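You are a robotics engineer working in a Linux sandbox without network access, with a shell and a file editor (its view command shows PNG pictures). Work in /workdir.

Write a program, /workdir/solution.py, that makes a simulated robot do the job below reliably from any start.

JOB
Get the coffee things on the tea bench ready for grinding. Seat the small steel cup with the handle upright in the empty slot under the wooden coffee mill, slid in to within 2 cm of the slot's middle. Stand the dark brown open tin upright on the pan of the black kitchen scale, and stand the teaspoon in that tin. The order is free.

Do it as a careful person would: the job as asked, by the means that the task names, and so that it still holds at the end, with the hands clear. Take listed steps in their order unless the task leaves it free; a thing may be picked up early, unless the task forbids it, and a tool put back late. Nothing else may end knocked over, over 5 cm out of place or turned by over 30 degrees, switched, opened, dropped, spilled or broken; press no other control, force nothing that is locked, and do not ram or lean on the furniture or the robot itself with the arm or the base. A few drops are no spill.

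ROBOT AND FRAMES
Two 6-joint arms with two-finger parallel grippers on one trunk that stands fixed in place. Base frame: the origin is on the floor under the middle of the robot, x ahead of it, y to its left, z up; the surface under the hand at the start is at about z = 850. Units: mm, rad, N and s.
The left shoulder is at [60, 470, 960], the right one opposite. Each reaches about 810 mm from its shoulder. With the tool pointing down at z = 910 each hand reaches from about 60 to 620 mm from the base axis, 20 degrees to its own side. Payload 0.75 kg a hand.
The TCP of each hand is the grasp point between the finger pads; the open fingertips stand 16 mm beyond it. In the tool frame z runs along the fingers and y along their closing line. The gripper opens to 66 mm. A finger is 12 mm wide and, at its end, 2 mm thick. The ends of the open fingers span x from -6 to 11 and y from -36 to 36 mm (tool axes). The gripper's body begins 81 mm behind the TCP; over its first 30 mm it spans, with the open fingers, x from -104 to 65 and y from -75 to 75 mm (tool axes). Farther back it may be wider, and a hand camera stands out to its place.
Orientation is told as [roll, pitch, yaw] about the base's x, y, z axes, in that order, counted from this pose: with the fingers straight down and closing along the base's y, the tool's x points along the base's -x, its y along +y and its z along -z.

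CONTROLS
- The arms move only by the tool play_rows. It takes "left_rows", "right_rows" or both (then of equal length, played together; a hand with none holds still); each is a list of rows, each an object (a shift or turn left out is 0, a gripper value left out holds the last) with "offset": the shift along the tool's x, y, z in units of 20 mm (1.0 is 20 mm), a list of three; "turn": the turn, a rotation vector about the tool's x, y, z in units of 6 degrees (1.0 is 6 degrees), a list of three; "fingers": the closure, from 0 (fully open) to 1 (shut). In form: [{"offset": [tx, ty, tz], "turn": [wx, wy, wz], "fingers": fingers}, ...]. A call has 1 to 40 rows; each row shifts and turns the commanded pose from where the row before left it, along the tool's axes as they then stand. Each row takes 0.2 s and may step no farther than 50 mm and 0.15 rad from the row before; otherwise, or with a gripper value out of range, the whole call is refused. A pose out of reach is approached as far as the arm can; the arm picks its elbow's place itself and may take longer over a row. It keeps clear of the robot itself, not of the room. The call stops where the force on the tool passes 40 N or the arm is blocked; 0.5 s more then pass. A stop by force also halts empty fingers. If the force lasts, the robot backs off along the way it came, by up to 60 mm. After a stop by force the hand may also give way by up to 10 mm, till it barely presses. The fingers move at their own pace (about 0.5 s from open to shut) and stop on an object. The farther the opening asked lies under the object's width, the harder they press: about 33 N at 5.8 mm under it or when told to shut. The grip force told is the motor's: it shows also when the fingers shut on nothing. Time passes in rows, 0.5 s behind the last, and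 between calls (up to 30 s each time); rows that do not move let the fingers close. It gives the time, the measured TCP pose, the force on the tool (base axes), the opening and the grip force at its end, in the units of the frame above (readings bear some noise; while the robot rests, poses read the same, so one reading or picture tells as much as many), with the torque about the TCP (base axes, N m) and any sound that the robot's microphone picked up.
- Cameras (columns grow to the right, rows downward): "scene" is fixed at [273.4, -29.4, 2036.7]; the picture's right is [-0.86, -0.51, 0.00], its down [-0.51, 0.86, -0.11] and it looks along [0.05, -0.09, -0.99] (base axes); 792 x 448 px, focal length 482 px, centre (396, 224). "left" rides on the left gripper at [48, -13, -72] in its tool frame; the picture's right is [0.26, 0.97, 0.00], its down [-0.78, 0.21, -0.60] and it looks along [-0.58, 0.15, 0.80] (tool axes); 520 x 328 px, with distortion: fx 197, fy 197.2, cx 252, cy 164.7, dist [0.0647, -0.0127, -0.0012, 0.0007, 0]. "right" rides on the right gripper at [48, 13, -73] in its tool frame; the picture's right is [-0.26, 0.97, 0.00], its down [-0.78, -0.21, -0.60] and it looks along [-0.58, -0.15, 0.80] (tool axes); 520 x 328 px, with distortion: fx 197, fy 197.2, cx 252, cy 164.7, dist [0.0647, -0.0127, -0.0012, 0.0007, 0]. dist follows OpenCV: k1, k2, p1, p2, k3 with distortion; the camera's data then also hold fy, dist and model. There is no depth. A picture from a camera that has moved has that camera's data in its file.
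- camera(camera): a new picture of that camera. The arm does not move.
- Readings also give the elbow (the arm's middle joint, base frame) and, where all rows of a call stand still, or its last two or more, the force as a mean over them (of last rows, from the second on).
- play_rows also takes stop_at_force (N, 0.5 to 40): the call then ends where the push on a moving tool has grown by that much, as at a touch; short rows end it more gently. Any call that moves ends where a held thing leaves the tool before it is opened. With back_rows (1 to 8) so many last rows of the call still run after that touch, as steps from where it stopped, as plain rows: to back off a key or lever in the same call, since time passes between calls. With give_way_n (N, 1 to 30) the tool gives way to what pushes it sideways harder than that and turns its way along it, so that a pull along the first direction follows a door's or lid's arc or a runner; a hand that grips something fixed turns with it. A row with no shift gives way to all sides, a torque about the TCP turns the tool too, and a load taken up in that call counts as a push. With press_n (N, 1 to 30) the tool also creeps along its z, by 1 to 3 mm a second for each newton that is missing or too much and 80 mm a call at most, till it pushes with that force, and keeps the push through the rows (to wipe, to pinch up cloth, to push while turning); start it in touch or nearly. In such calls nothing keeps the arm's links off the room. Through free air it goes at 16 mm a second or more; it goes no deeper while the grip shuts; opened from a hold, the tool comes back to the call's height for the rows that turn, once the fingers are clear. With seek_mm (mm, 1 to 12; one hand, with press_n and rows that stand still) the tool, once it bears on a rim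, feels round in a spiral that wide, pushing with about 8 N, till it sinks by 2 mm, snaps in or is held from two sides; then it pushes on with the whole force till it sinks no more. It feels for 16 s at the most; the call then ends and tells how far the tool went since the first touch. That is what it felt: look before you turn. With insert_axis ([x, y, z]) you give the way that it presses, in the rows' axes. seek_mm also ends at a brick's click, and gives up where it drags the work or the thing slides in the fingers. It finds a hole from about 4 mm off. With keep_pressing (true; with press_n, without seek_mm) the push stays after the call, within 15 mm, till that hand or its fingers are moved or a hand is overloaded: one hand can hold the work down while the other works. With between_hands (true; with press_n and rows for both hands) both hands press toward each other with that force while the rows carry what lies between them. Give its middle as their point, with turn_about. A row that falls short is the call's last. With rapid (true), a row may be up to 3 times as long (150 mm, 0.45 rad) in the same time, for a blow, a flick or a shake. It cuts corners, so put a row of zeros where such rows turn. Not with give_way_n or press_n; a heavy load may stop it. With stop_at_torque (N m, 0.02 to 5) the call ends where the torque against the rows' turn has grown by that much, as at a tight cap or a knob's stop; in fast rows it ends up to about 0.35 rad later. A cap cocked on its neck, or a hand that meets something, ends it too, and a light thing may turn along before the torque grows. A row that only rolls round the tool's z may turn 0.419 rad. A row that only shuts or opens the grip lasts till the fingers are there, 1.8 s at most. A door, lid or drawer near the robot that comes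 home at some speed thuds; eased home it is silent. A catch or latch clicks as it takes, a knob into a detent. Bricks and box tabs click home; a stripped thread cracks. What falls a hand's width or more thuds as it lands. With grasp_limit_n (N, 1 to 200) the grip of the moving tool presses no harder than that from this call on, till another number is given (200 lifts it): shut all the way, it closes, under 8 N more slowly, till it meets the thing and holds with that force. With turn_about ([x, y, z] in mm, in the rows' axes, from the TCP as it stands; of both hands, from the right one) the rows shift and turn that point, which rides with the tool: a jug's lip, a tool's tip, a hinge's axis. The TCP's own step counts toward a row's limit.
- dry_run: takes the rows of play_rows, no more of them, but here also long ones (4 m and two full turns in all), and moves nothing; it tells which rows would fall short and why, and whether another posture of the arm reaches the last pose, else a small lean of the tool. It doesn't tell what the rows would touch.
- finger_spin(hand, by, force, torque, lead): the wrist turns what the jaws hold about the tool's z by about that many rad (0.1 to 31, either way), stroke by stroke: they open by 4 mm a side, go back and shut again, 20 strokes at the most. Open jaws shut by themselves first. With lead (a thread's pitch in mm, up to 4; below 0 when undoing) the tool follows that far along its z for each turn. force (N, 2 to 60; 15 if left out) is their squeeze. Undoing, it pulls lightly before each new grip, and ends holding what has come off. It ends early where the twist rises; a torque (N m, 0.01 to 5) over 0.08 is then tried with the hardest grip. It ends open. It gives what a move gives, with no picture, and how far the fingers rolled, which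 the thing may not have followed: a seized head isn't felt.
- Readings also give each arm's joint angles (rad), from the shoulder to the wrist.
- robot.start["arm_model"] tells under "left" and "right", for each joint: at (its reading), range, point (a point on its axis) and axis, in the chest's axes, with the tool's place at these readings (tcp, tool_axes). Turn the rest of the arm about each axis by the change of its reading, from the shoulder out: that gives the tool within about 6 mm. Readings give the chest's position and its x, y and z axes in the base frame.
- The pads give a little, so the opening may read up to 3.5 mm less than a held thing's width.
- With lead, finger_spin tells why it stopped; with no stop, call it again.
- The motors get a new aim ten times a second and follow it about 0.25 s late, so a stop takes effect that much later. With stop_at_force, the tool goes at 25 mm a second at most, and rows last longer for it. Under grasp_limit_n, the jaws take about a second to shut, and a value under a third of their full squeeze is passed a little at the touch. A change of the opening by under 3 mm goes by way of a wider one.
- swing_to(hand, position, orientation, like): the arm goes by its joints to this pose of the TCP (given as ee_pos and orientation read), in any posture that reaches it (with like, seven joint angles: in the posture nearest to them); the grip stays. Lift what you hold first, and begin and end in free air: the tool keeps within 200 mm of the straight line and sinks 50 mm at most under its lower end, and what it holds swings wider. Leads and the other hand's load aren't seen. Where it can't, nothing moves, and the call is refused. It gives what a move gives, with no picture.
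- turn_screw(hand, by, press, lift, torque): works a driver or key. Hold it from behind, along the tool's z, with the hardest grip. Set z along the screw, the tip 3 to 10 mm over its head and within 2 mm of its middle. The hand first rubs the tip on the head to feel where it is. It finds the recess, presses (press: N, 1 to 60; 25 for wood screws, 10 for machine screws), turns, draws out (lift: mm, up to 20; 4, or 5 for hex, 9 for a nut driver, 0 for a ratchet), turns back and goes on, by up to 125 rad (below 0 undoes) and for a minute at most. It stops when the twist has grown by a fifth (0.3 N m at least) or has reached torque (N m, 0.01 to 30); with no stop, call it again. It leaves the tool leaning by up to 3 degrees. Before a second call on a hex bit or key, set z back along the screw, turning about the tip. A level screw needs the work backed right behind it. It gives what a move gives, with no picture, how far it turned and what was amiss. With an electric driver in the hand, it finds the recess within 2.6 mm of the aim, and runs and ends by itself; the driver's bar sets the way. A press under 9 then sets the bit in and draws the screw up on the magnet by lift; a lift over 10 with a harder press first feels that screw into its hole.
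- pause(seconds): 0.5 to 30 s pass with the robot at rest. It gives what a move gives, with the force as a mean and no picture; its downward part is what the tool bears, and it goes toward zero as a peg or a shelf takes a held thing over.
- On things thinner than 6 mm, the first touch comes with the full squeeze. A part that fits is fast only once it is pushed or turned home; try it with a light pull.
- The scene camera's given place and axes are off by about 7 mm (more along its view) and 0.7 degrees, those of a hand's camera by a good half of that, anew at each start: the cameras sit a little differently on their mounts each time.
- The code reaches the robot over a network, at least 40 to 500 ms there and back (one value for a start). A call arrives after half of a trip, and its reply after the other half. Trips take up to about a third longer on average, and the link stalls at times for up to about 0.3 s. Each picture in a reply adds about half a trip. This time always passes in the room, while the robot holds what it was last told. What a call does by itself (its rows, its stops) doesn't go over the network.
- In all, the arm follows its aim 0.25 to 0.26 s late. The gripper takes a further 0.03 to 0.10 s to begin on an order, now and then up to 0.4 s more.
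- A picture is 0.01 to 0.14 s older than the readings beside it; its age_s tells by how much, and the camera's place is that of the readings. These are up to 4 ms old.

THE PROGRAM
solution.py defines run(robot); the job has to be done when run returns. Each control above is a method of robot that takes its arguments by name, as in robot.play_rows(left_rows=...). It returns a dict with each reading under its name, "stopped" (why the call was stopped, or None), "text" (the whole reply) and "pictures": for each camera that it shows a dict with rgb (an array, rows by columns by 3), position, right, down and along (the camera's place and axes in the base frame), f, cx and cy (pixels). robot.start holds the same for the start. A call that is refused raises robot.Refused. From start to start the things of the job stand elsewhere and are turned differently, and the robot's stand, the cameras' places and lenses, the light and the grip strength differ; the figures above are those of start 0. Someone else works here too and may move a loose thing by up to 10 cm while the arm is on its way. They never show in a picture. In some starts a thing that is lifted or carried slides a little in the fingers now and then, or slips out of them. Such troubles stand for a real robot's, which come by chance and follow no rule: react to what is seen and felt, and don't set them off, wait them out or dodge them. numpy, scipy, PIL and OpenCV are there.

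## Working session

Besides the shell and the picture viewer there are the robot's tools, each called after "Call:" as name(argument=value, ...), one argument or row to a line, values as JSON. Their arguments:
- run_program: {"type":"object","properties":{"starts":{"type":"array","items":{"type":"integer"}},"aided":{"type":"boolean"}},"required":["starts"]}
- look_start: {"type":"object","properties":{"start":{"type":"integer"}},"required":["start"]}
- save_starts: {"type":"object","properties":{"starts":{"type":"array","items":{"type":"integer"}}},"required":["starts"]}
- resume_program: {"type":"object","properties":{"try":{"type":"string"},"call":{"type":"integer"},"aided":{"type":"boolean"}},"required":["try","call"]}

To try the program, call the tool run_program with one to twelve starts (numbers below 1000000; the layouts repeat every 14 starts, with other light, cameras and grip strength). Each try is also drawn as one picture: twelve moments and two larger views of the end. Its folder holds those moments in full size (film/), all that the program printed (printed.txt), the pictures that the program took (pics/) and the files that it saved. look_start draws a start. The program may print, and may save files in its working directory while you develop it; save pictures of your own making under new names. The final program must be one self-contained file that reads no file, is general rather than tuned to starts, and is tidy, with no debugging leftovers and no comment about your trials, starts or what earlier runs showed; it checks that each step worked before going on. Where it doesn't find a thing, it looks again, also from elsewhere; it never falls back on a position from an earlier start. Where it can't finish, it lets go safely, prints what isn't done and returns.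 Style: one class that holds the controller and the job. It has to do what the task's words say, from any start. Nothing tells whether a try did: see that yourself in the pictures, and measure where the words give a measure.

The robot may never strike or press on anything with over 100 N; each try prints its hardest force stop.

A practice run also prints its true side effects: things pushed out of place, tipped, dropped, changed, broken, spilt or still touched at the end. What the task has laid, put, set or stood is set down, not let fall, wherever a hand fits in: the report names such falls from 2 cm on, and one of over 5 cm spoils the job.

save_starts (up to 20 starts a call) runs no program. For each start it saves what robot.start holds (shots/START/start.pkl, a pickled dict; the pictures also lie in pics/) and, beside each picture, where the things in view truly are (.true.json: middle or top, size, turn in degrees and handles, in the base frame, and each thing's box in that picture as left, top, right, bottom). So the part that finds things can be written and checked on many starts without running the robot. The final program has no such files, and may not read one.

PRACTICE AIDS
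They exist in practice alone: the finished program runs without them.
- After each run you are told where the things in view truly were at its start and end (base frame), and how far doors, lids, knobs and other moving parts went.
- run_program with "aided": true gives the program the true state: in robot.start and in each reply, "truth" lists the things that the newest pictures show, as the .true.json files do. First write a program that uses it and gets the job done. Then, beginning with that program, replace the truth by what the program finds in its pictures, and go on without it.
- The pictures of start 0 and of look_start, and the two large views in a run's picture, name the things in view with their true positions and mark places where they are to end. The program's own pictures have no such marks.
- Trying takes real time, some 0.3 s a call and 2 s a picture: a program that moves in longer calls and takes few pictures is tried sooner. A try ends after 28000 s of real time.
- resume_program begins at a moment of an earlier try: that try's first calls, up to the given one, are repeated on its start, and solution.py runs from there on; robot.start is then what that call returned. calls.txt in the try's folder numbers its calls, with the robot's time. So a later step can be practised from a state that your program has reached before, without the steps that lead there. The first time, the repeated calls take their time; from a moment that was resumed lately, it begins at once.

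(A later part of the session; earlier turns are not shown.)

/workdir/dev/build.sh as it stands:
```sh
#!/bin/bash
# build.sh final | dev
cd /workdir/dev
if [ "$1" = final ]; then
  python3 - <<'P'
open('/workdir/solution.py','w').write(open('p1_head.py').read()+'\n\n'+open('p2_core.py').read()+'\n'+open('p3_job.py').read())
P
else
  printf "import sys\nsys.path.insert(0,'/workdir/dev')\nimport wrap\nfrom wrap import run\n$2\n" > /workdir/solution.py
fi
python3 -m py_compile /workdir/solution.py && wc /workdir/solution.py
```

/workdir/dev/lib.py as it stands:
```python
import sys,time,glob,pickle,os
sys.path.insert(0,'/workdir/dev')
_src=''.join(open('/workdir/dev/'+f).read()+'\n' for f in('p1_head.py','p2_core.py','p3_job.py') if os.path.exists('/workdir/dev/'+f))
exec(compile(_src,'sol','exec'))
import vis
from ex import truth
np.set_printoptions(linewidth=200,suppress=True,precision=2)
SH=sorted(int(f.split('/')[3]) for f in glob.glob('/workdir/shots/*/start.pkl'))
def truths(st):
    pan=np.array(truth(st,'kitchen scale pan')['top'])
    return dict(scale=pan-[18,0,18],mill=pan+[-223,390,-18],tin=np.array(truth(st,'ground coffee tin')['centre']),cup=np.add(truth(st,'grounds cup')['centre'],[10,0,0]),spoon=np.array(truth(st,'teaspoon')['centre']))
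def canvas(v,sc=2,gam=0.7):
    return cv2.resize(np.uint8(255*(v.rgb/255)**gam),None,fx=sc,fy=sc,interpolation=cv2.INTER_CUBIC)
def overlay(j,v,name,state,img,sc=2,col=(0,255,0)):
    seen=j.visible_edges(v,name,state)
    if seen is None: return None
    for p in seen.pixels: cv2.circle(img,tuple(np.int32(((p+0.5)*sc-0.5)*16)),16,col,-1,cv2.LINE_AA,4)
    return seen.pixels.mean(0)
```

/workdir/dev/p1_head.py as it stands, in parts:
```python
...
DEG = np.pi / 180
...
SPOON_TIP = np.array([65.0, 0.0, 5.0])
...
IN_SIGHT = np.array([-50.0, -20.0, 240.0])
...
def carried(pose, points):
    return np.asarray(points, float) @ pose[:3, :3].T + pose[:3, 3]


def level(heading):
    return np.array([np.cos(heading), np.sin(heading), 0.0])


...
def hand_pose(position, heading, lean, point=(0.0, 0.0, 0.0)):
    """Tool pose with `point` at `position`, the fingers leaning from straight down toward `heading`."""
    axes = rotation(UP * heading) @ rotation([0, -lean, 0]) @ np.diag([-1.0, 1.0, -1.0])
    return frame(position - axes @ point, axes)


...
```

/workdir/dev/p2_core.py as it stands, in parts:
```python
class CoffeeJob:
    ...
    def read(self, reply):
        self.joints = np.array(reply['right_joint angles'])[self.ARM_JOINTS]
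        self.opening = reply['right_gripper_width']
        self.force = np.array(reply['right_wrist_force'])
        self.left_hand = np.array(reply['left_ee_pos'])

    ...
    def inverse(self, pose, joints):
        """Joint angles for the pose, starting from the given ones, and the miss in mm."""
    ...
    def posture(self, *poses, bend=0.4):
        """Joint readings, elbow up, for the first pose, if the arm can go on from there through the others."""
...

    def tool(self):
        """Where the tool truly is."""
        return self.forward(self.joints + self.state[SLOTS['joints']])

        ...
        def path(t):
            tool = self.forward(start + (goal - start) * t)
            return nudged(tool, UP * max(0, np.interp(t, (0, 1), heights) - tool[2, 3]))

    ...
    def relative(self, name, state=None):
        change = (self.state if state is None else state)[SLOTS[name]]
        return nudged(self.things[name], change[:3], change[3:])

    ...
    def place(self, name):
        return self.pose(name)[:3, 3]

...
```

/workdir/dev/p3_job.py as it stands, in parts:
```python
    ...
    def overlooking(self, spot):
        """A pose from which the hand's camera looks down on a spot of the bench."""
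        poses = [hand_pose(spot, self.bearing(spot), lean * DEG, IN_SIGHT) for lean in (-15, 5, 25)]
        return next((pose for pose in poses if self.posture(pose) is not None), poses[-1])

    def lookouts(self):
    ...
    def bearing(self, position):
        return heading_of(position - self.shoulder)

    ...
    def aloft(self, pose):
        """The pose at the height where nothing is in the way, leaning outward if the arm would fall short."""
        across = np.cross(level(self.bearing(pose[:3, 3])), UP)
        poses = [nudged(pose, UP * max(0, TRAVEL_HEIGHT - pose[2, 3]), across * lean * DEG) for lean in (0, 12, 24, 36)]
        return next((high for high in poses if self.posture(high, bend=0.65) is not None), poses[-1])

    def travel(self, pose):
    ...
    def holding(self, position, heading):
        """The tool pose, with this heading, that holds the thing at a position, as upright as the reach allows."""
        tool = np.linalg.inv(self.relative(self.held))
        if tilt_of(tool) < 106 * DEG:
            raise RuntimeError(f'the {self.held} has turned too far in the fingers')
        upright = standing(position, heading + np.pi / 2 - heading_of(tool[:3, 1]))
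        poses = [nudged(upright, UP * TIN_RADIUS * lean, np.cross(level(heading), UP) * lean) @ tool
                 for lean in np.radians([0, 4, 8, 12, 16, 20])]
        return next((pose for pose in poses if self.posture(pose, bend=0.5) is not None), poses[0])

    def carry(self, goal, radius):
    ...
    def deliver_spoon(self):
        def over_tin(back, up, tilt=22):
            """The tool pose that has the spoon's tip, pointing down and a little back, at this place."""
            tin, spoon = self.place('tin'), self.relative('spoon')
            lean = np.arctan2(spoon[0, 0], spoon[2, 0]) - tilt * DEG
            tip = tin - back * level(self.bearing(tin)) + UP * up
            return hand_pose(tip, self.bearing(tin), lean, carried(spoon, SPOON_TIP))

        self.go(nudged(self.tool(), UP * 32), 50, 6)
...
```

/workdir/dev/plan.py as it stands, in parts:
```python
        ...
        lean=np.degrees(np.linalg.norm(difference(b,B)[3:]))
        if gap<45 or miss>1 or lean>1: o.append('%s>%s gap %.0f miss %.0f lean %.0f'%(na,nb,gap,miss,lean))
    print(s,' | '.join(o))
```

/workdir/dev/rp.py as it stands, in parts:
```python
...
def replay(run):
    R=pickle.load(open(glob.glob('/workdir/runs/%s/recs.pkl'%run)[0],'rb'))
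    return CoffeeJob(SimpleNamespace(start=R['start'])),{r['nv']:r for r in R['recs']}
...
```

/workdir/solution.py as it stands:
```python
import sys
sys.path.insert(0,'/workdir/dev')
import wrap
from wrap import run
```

View /tmp/a.png

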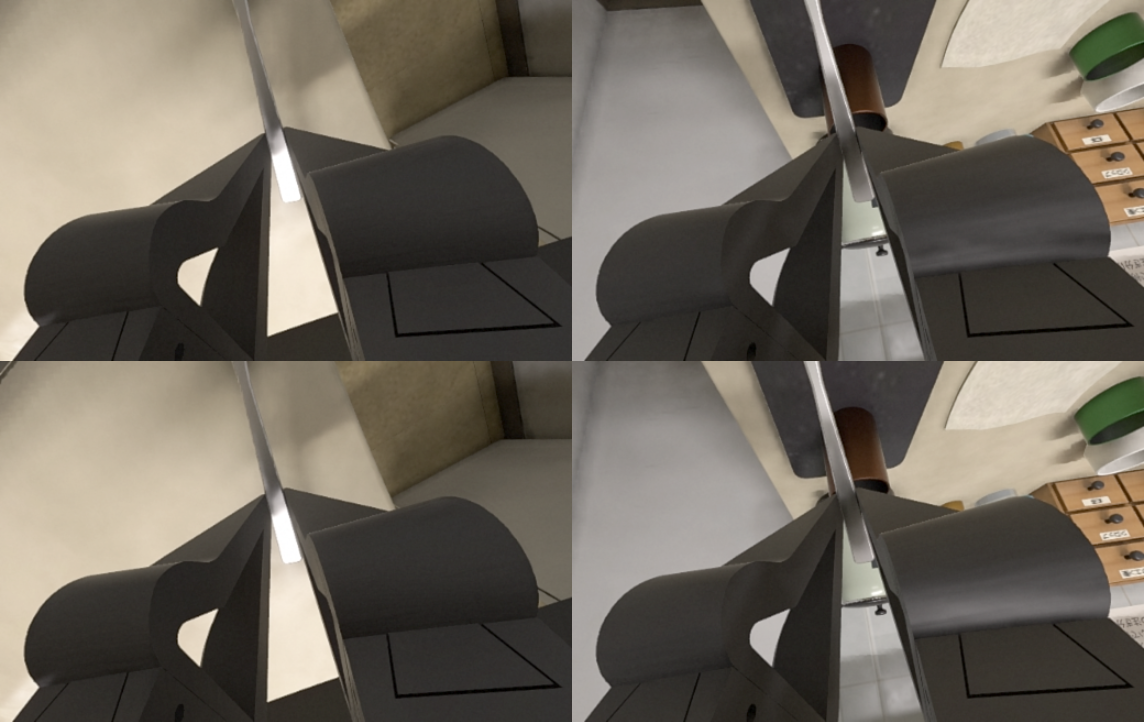

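```bash
cd /workdir/dev; export OMP_NUM_THREADS=1 OPENBLAS_NUM_THREADS=1; cat > t41.py <<'P'
from rp import *
# reach left at the poses over the tin
for d in sorted(glob.glob('/workdir/runs/04[13]*')+glob.glob('/workdir/runs/029*')):
    run=os.path.basename(d);j,R=replay(run)
    F=[(r,f) for r in R.values() for f in r['fits'] if f['held']=='spoon']
    if not F: continue
    r,f=F[-1];j.things=dict(f['things']);j.held='spoon';j.state=f['post'].copy();j.joints=r['joints']
    def over(back,up,tilt):
        tin,spoon=j.place('tin'),j.relative('spoon');lean=np.arctan2(spoon[0,0],spoon[2,0])-tilt*DEG
        return hand_pose(tin-back*level(j.bearing(tin))+UP*up,j.bearing(tin),lean,carried(spoon,SPOON_TIP)),lean
    o=[]
    for a in((-3,120,22),(-3,120,16),(-3,120,10),(-23,120,22),(-23,120,10),(0,65,22),(0,65,16),(12,7,22),(12,7,16)):
        P,lean=over(*a);q,m=j.inverse(P,j.joints+j.state[:6]);o.append('%.2f/%.2f%s'%(q[2],q[4],'!%.0f'%m if m>1 else ''))
    print(run[9:],'%.0f'%np.linalg.norm((j.place('tin')-j.shoulder)[:2]),'lean %.0f'%np.degrees(over(0,0,22)[1]),*o)
print(j.limits.T)
P
python3 t41.py
```

```text
212 603 lean 54 1.18/0.62 1.35/0.42 1.50/0.23 1.05/0.67 1.40/0.26 1.35/0.44 1.50/0.25 1.52/0.25 1.65/0.06
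213 596 lean 46 1.07/0.82 1.26/0.62 1.43/0.42 0.92/0.88 1.32/0.46 1.26/0.63 1.42/0.44 1.45/0.44 1.59/0.25
214 598 lean 55 1.23/0.58 1.39/0.39 1.54/0.20 1.10/0.63 1.44/0.23 1.39/0.41 1.54/0.22 1.56/0.22 1.69/0.03
215 651 lean 49 0.61/0.95 0.92/0.69 1.14/0.46 0.29/1.10!26 0.99/0.52 0.90/0.72 1.12/0.50 1.14/0.51 1.31/0.30
216 637 lean 52 0.89/0.77 1.12/0.54 1.30/0.34 0.69/0.86 1.18/0.38 1.10/0.57 1.29/0.36 1.31/0.37 1.46/0.17
217 648 lean 55 0.89/0.70 1.11/0.48 1.28/0.27 0.68/0.79 1.16/0.32 1.09/0.51 1.27/0.30 1.29/0.31 1.44/0.11
218 646 lean 52 0.80/0.82 1.05/0.58 1.24/0.37 0.54/0.93 1.11/0.41 1.03/0.61 1.22/0.40 1.24/0.41 1.40/0.21
219 633 lean 52 0.96/0.73 1.17/0.51 1.34/0.31 0.79/0.81 1.23/0.35 1.16/0.54 1.33/0.34 1.36/0.35 1.50/0.15
220 595 lean 53 1.19/0.61 1.36/0.42 1.51/0.23 1.06/0.66 1.41/0.26 1.36/0.43 1.51/0.25 1.53/0.24 1.66/0.06
221 641 lean 44 0.49/1.12 0.87/0.82 1.11/0.59 0.04/1.33!15 0.96/0.65 0.85/0.85 1.09/0.62 1.11/0.63 1.30/0.42
222 621 lean 54 1.08/0.65 1.27/0.44 1.42/0.24 0.93/0.71 1.31/0.28 1.26/0.46 1.42/0.27 1.44/0.27 1.57/0.08
223 650 lean 52 0.79/0.82 1.04/0.58 1.23/0.36 0.53/0.93 1.11/0.41 1.02/0.61 1.22/0.40 1.24/0.41 1.40/0.20
313 643 lean 54 0.88/0.73 1.10/0.50 1.27/0.30 0.66/0.82 1.15/0.35 1.08/0.54 1.26/0.33 1.28/0.34 1.43/0.14
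314 645 lean 53 0.85/0.76 1.09/0.53 1.27/0.32 0.63/0.86 1.15/0.37 1.07/0.57 1.26/0.35 1.28/0.36 1.43/0.16
315 644 lean 55 0.95/0.67 1.16/0.45 1.33/0.24 0.77/0.75 1.21/0.29 1.14/0.48 1.31/0.28 1.33/0.29 1.48/0.09
316 638 lean 54 0.96/0.69 1.16/0.47 1.33/0.27 0.77/0.76 1.22/0.31 1.15/0.50 1.32/0.29 1.34/0.30 1.49/0.11
317 650 lean 54 0.84/0.75 1.08/0.52 1.26/0.31 0.61/0.85 1.13/0.36 1.06/0.56 1.25/0.34 1.27/0.35 1.42/0.15
318 594 lean 47 1.07/0.80 1.26/0.60 1.43/0.41 0.92/0.86 1.32/0.44 1.26/0.62 1.43/0.42 1.45/0.42 1.59/0.23
319 638 lean 53 0.92/0.74 1.13/0.52 1.31/0.31 0.72/0.82 1.19/0.35 1.12/0.55 1.30/0.34 1.32/0.35 1.47/0.15
320 627 lean 51 0.96/0.76 1.17/0.54 1.34/0.34 0.78/0.83 1.23/0.38 1.16/0.57 1.34/0.37 1.36/0.37 1.50/0.18
321 632 lean 52 0.96/0.74 1.17/0.52 1.34/0.32 0.78/0.82 1.23/0.36 1.16/0.55 1.33/0.35 1.35/0.35 1.50/0.16
322 600 lean 53 1.20/0.62 1.37/0.42 1.52/0.23 1.07/0.67 1.42/0.26 1.37/0.44 1.52/0.25 1.54/0.25 1.67/0.06
323 653 lean 51 0.70/0.86 0.98/0.61 1.17/0.39 0.32/1.04 1.04/0.44 0.95/0.64 1.16/0.42 1.18/0.43 1.34/0.23
324 599 lean 53 1.19/0.63 1.36/0.43 1.51/0.24 1.06/0.67 1.41/0.27 1.36/0.45 1.51/0.25 1.53/0.25 1.66/0.07
400 642 lean 53 0.90/0.75 1.12/0.53 1.30/0.32 0.70/0.84 1.18/0.36 1.11/0.56 1.29/0.35 1.31/0.36 1.46/0.16
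405 650 lean 53 0.83/0.78 1.07/0.55 1.26/0.33 0.60/0.88 1.13/0.38 1.05/0.58 1.24/0.37 1.26/0.38 1.42/0.18
[[-3.05 -1.82  0.03 -3.05 -1.83 -3.05]
 [ 3.05  1.22  3.11  3.05  2.2   3.05]]
```

```bash
cd /workdir/dev; python3 - <<'P'
def sub(f,a,b):
    s=open(f).read();assert s.count(a)==1,(f,a);open(f,'w').write(s.replace(a,b))
sub('p2_core.py','''    def tool(self):
        """Where the tool truly is."""
''','''    def in_reach(self, poses, bend=0.4):
        """The first of the poses that the arm can take with its elbow bent that much, or else the last."""
        return next((pose for pose in poses if self.posture(pose, bend=bend) is not None), poses[-1])

    def tool(self):
        """Where the tool truly is."""
''')
sub('p3_job.py','''        poses = [hand_pose(spot, self.bearing(spot), lean * DEG, IN_SIGHT) for lean in (-15, 5, 25)]
        return next((pose for pose in poses if self.posture(pose) is not None), poses[-1])
''','''        return self.in_reach([hand_pose(spot, self.bearing(spot), lean * DEG, IN_SIGHT) for lean in (-15, 5, 25)])
''')
sub('p3_job.py','''        return next((high for high in poses if self.posture(high, bend=0.65) is not None), poses[-1])
''','''        return self.in_reach(poses, 0.65)
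''')
sub('p3_job.py','''        return next((pose for pose in poses if self.posture(pose, bend=0.5) is not None), poses[0])
''','''        return self.in_reach(poses + poses[:1], 0.5)
''')
sub('p3_job.py','''            """The tool pose that has the spoon's tip, pointing down and a little back, at this place."""
''','''            """The tool pose that has the spoon's tip at this place, pointing back by `tilt` if the reach allows."""
''')
sub('p3_job.py','''            return hand_pose(tip, self.bearing(tin), lean, carried(spoon, SPOON_TIP))
''','''            poses = [hand_pose(tip, self.bearing(tin), lean + more * DEG, carried(spoon, SPOON_TIP))
                     for more in (0, 4, 8, 12, 16, 20)]
            return self.in_reach(poses + poses[:1], 0.8)
''')
P
./build.sh dev
```

```text
 5  9 79 /workdir/solution.py
```

Call:
run_program(
  starts=[221,215,405],
  aided=true,
)

```text
start 221: the program ran to its end; ended at 320 s after 200 calls; force stops 0; side effects: none; picture: runs/044_start221/film.png
truly, at the start (base frame, mm): grounds cup middle [508.0, -86.0, 878.0], turned -90.0 degrees; ground coffee tin middle [520.0, -185.0, 892.0], turned 5.0 degrees; kitchen scale pan top [683.0, -320.0, 868.0], turned -90.0 degrees; teaspoon middle [330.0, -251.0, 852.0], turned -168.0 degrees; coffee mill crank middle [460.0, 8.0, 1036.0], turned to -0.0 degrees (shut 0.0, open 360.0); coffee mill middle [460.0, 70.0, 927.0], turned -90.0 degrees; bamboo whisk middle [610.0, 55.0, 903.0], turned -90.0 degrees; kitchen scale tare button middle [579.0, -375.0, 869.0], slid to -0.0 (shut 0.0, open 2.0); matcha bowl middle [630.0, 170.0, 885.0], turned -90.0 degrees; kitchen scale middle [665.0, -320.0, 859.0], turned -90.0 degrees
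truly, at the end (base frame, mm): grounds cup middle [450.0, 69.0, 890.0], turned -90.0 degrees; coffee mill cup bay top [455.0, 70.0, 862.0], turned -90.0 degrees; ground coffee tin middle [687.0, -320.0, 910.0], turned -17.0 degrees; teaspoon middle [701.0, -318.0, 926.0], turned -167.0 degrees; coffee mill crank middle [460.0, 8.0, 1036.0], turned to -0.0 degrees (shut 0.0, open 360.0); coffee mill middle [460.0, 70.0, 927.0], turned -90.0 degrees; guest cup middle [625.0, 470.0, 882.0], turned -90.0 degrees; tea cup middle [610.0, 310.0, 889.0], turned -90.0 degrees; guest cup middle [625.0, 610.0, 882.0], turned -90.0 degrees; bamboo whisk middle [610.0, 55.0, 903.0], turned -90.0 degrees
truly, parts that move: coffee mill crank turns from 0 (shut) to 360 (open) degrees: -0 at the start, -0 to -0 on the way, -0 at the end; kitchen scale tare button slides from 0 (shut) to 2 (open) mm: -0 at the start, -0 to -0 on the way, -0 at the end; kettle switch turns from 0 (shut) to 14 (open) degrees: 0 at the start, 0 to 0 on the way, 0 at the end; tea chest top drawer slides from 0 (shut) to 416 (open) mm: 0 at the start, 0 to 0 on the way, 0 at the end; kettle lid turns from 0 (shut) to 82 (open) degrees: -0 at the start, -0 to -0 on the way, -0 at the end; tea chest second drawer slides from 0 (shut) to 416 (open) mm: 0 at the start, 0 to 0 on the way, 0 at the end
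The coffee things are ready.

start 215: the program ran to its end; ended at 347 s after 221 calls; force stops 0; side effects: none; picture: runs/044_start215/film.png
truly, at the start (base frame, mm): grounds cup middle [357.0, -87.0, 878.0], turned -90.0 degrees; ground coffee tin middle [469.0, -382.0, 892.0], turned 85.0 degrees; kitchen scale pan top [683.0, -320.0, 868.0], turned -90.0 degrees; teaspoon middle [354.0, -211.0, 852.0], turned 5.0 degrees; kitchen scale tare button middle [579.0, -375.0, 869.0], slid to -0.0 (shut 0.0, open 2.0); guest cup middle [625.0, 470.0, 882.0], turned -90.0 degrees; green tea button middle [-50.0, -638.0, 1075.0], slid to -0.0 (shut 0.0, open 3.0); tea cup middle [610.0, 310.0, 889.0], turned -90.0 degrees
truly, at the end (base frame, mm): grounds cup middle [450.0, 74.0, 890.0], turned -91.0 degrees; coffee mill cup bay top [455.0, 70.0, 862.0], turned -90.0 degrees; ground coffee tin middle [689.0, -319.0, 910.0], turned 88.0 degrees; teaspoon middle [704.0, -315.0, 926.0], turned -167.0 degrees; coffee mill crank middle [460.0, 8.0, 1036.0], turned to 0.0 degrees (shut 0.0, open 360.0); coffee mill middle [460.0, 70.0, 927.0], turned -90.0 degrees; guest cup middle [625.0, 470.0, 882.0], turned -90.0 degrees; tea cup middle [610.0, 310.0, 889.0], turned -90.0 degrees; bamboo whisk middle [610.0, 55.0, 903.0], turned -90.0 degrees
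truly, parts that move: kitchen scale tare button slides from 0 (shut) to 2 (open) mm: -0 at the start, -0 to -0 on the way, -0 at the end; green tea button slides from 0 (shut) to 3 (open) mm: -0 at the start, -0 to -0 on the way, -0 at the end; coffee mill crank turns from 0 (shut) to 360 (open) degrees: -0 at the start, -0 to -0 on the way, 0 at the end; kettle switch turns from 0 (shut) to 14 (open) degrees: 0 at the start, 0 to 0 on the way, 0 at the end; kettle lid turns from 0 (shut) to 82 (open) degrees: -0 at the start, -0 to -0 on the way, -0 at the end; tea chest top drawer slides from 0 (shut) to 416 (open) mm: 0 at the start, 0 to 0 on the way, 0 at the end; tea chest second drawer slides from 0 (shut) to 416 (open) mm: 0 at the start, 0 to 0 on the way, 0 at the end
With the cup, the cup is not where it was.
The coffee things are ready.

start 405: the program ran to its end; ended at 315 s after 191 calls; force stops 0; side effects: none; picture: runs/044_start405/film.png
truly, at the start (base frame, mm): grounds cup middle [378.0, -89.0, 878.0], turned -90.0 degrees; ground coffee tin middle [491.0, -242.0, 892.0], turned -160.0 degrees; kitchen scale pan top [683.0, -320.0, 868.0], turned -90.0 degrees; teaspoon middle [475.0, -414.0, 852.0], turned -17.0 degrees; guest cup middle [625.0, 470.0, 882.0], turned -90.0 degrees; kitchen scale tare button middle [579.0, -375.0, 869.0], slid to -0.0 (shut 0.0, open 2.0); tea cup middle [610.0, 310.0, 889.0], turned -90.0 degrees; guest cup middle [625.0, 610.0, 882.0], turned -90.0 degrees; serving tray middle [685.0, 540.0, 859.0], turned -90.0 degrees; kitchen scale middle [665.0, -320.0, 859.0], turned -90.0 degrees; tea cup middle [710.0, 310.0, 889.0], turned -90.0 degrees; wooden saucer middle [735.0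, 470.0, 863.0], turned -90.0 degrees; wooden saucer middle [735.0, 610.0, 863.0], turned -90.0 degrees; matcha bowl middle [630.0, 170.0, 885.0], turned -90.0 degrees
truly, at the end (base frame, mm): grounds cup middle [448.0, 72.0, 890.0], turned -90.0 degrees; coffee mill cup bay top [455.0, 70.0, 862.0], turned -90.0 degrees; ground coffee tin middle [685.0, -320.0, 910.0], turned -174.0 degrees; teaspoon middle [694.0, -317.0, 923.0], turned -169.0 degrees; coffee mill crank middle [460.0, 8.0, 1036.0], turned to -0.0 degrees (shut 0.0, open 360.0); guest cup middle [625.0, 470.0, 882.0], turned -90.0 degrees; coffee mill middle [460.0, 70.0, 927.0], turned -90.0 degrees; tea cup middle [610.0, 310.0, 889.0], turned -90.0 degrees; guest cup middle [625.0, 610.0, 882.0], turned -90.0 degrees; serving tray middle [685.0, 540.0, 859.0], turned -90.0 degrees; tea cup middle [710.0, 310.0, 889.0], turned -90.0 degrees; wooden saucer middle [735.0, 470.0, 863.0], turned -90.0 degrees; bamboo whisk middle [610.0, 55.0, 903.0], turned -90.0 degrees; wooden saucer middle [735.0, 610.0, 863.0], turned -90.0 degrees; matcha bowl middle [630.0, 170.0, 885.0], turned -90.0 degrees
truly, parts that move: kitchen scale tare button slides from 0 (shut) to 2 (open) mm: -0 at the start, -0 to -0 on the way, -0 at the end; coffee mill crank turns from 0 (shut) to 360 (open) degrees: -0 at the start, -0 to -0 on the way, -0 at the end; kettle switch turns from 0 (shut) to 14 (open) degrees: 0 at the start, 0 to 0 on the way, 0 at the end; tea chest top drawer slides from 0 (shut) to 416 (open) mm: 0 at the start, 0 to 0 on the way, 0 at the end; kettle lid turns from 0 (shut) to 82 (open) degrees: -0 at the start, -0 to -0 on the way, -0 at the end
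The coffee things are ready.
```

```bash
cd /workdir/dev; for s in 221 215; do sed -n '/== deliver_spoon/,/== let_go/p' ../runs/044_start$s/dev.txt | grep " go \|touch" | tail -5 | cut -c1-130; done; ./build.sh final; awk 'length>120{print FILENAME": "FNR": "length}' /workdir/solution.py; cp /workdir/solution.py old/solution_045.py
```

```text
152 go [646 -347 1095] calls 2 err [0.8 -1.4 -0.2] [-0.1 -0.1 -0.2] F [-18 -6 -8] w 8.4 t 238 q45 [-0.02 0.62]
153 go [722 -331 1090] calls 1 err [0.9 1.1 0.9] [-0.1 -0.1 -0.0] F [-28 -7 -11] w 8.4 t 241 q45 [-0.02 0.82]
156 go [719 -331 1035] calls 3 err [-0.1 0.8 -0.3] [0.0 0.0 0.2] F [27 7 3] w 8.4 t 246 q45 [-0.01 0.61]
157 go [708 -334 993] calls 1 err [-0.4 0.7 1.1] [0.1 0.1 0.1] F [26 7 -0] w 8.4 t 248 q45 [-0.01 0.45]
170 touch_down 13.9/1 14.6/2 11.8/2 9.6/3 8.0/3 5.6/2 5.2/3 4.8/4 3.6/4 3.8/2 4.1/2 4.7/2 3.8/-4
177 go [651 -334 1089] calls 2 err [-0.4 0.1 2.2] [0.1 -0.3 0.1] F [-17 -4 -7] w 8.4 t 274 q45 [-0.03 0.61]
178 go [720 -318 1086] calls 1 err [1.4 0.9 -0.7] [0.1 0.5 0.1] F [-23 -6 -8] w 8.4 t 277 q45 [-0.02 0.67]
182 go [724 -317 1029] calls 4 err [-0.1 0.4 -3.7] [0.1 0.4 0.1] F [6 2 4] w 8.4 t 282 q45 [-0.02 0.61]
186 go [712 -320 987] calls 4 err [-1.0 0.9 -0.6] [-0.1 0.2 0.2] F [1 1 -8] w 8.4 t 287 q45 [-0.03 0.45]
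191 touch_down 17.3/-0 16.4/1 14.9/2 13.9/3 13.9/-2
 1213  7412 60780 /workdir/solution.py
```

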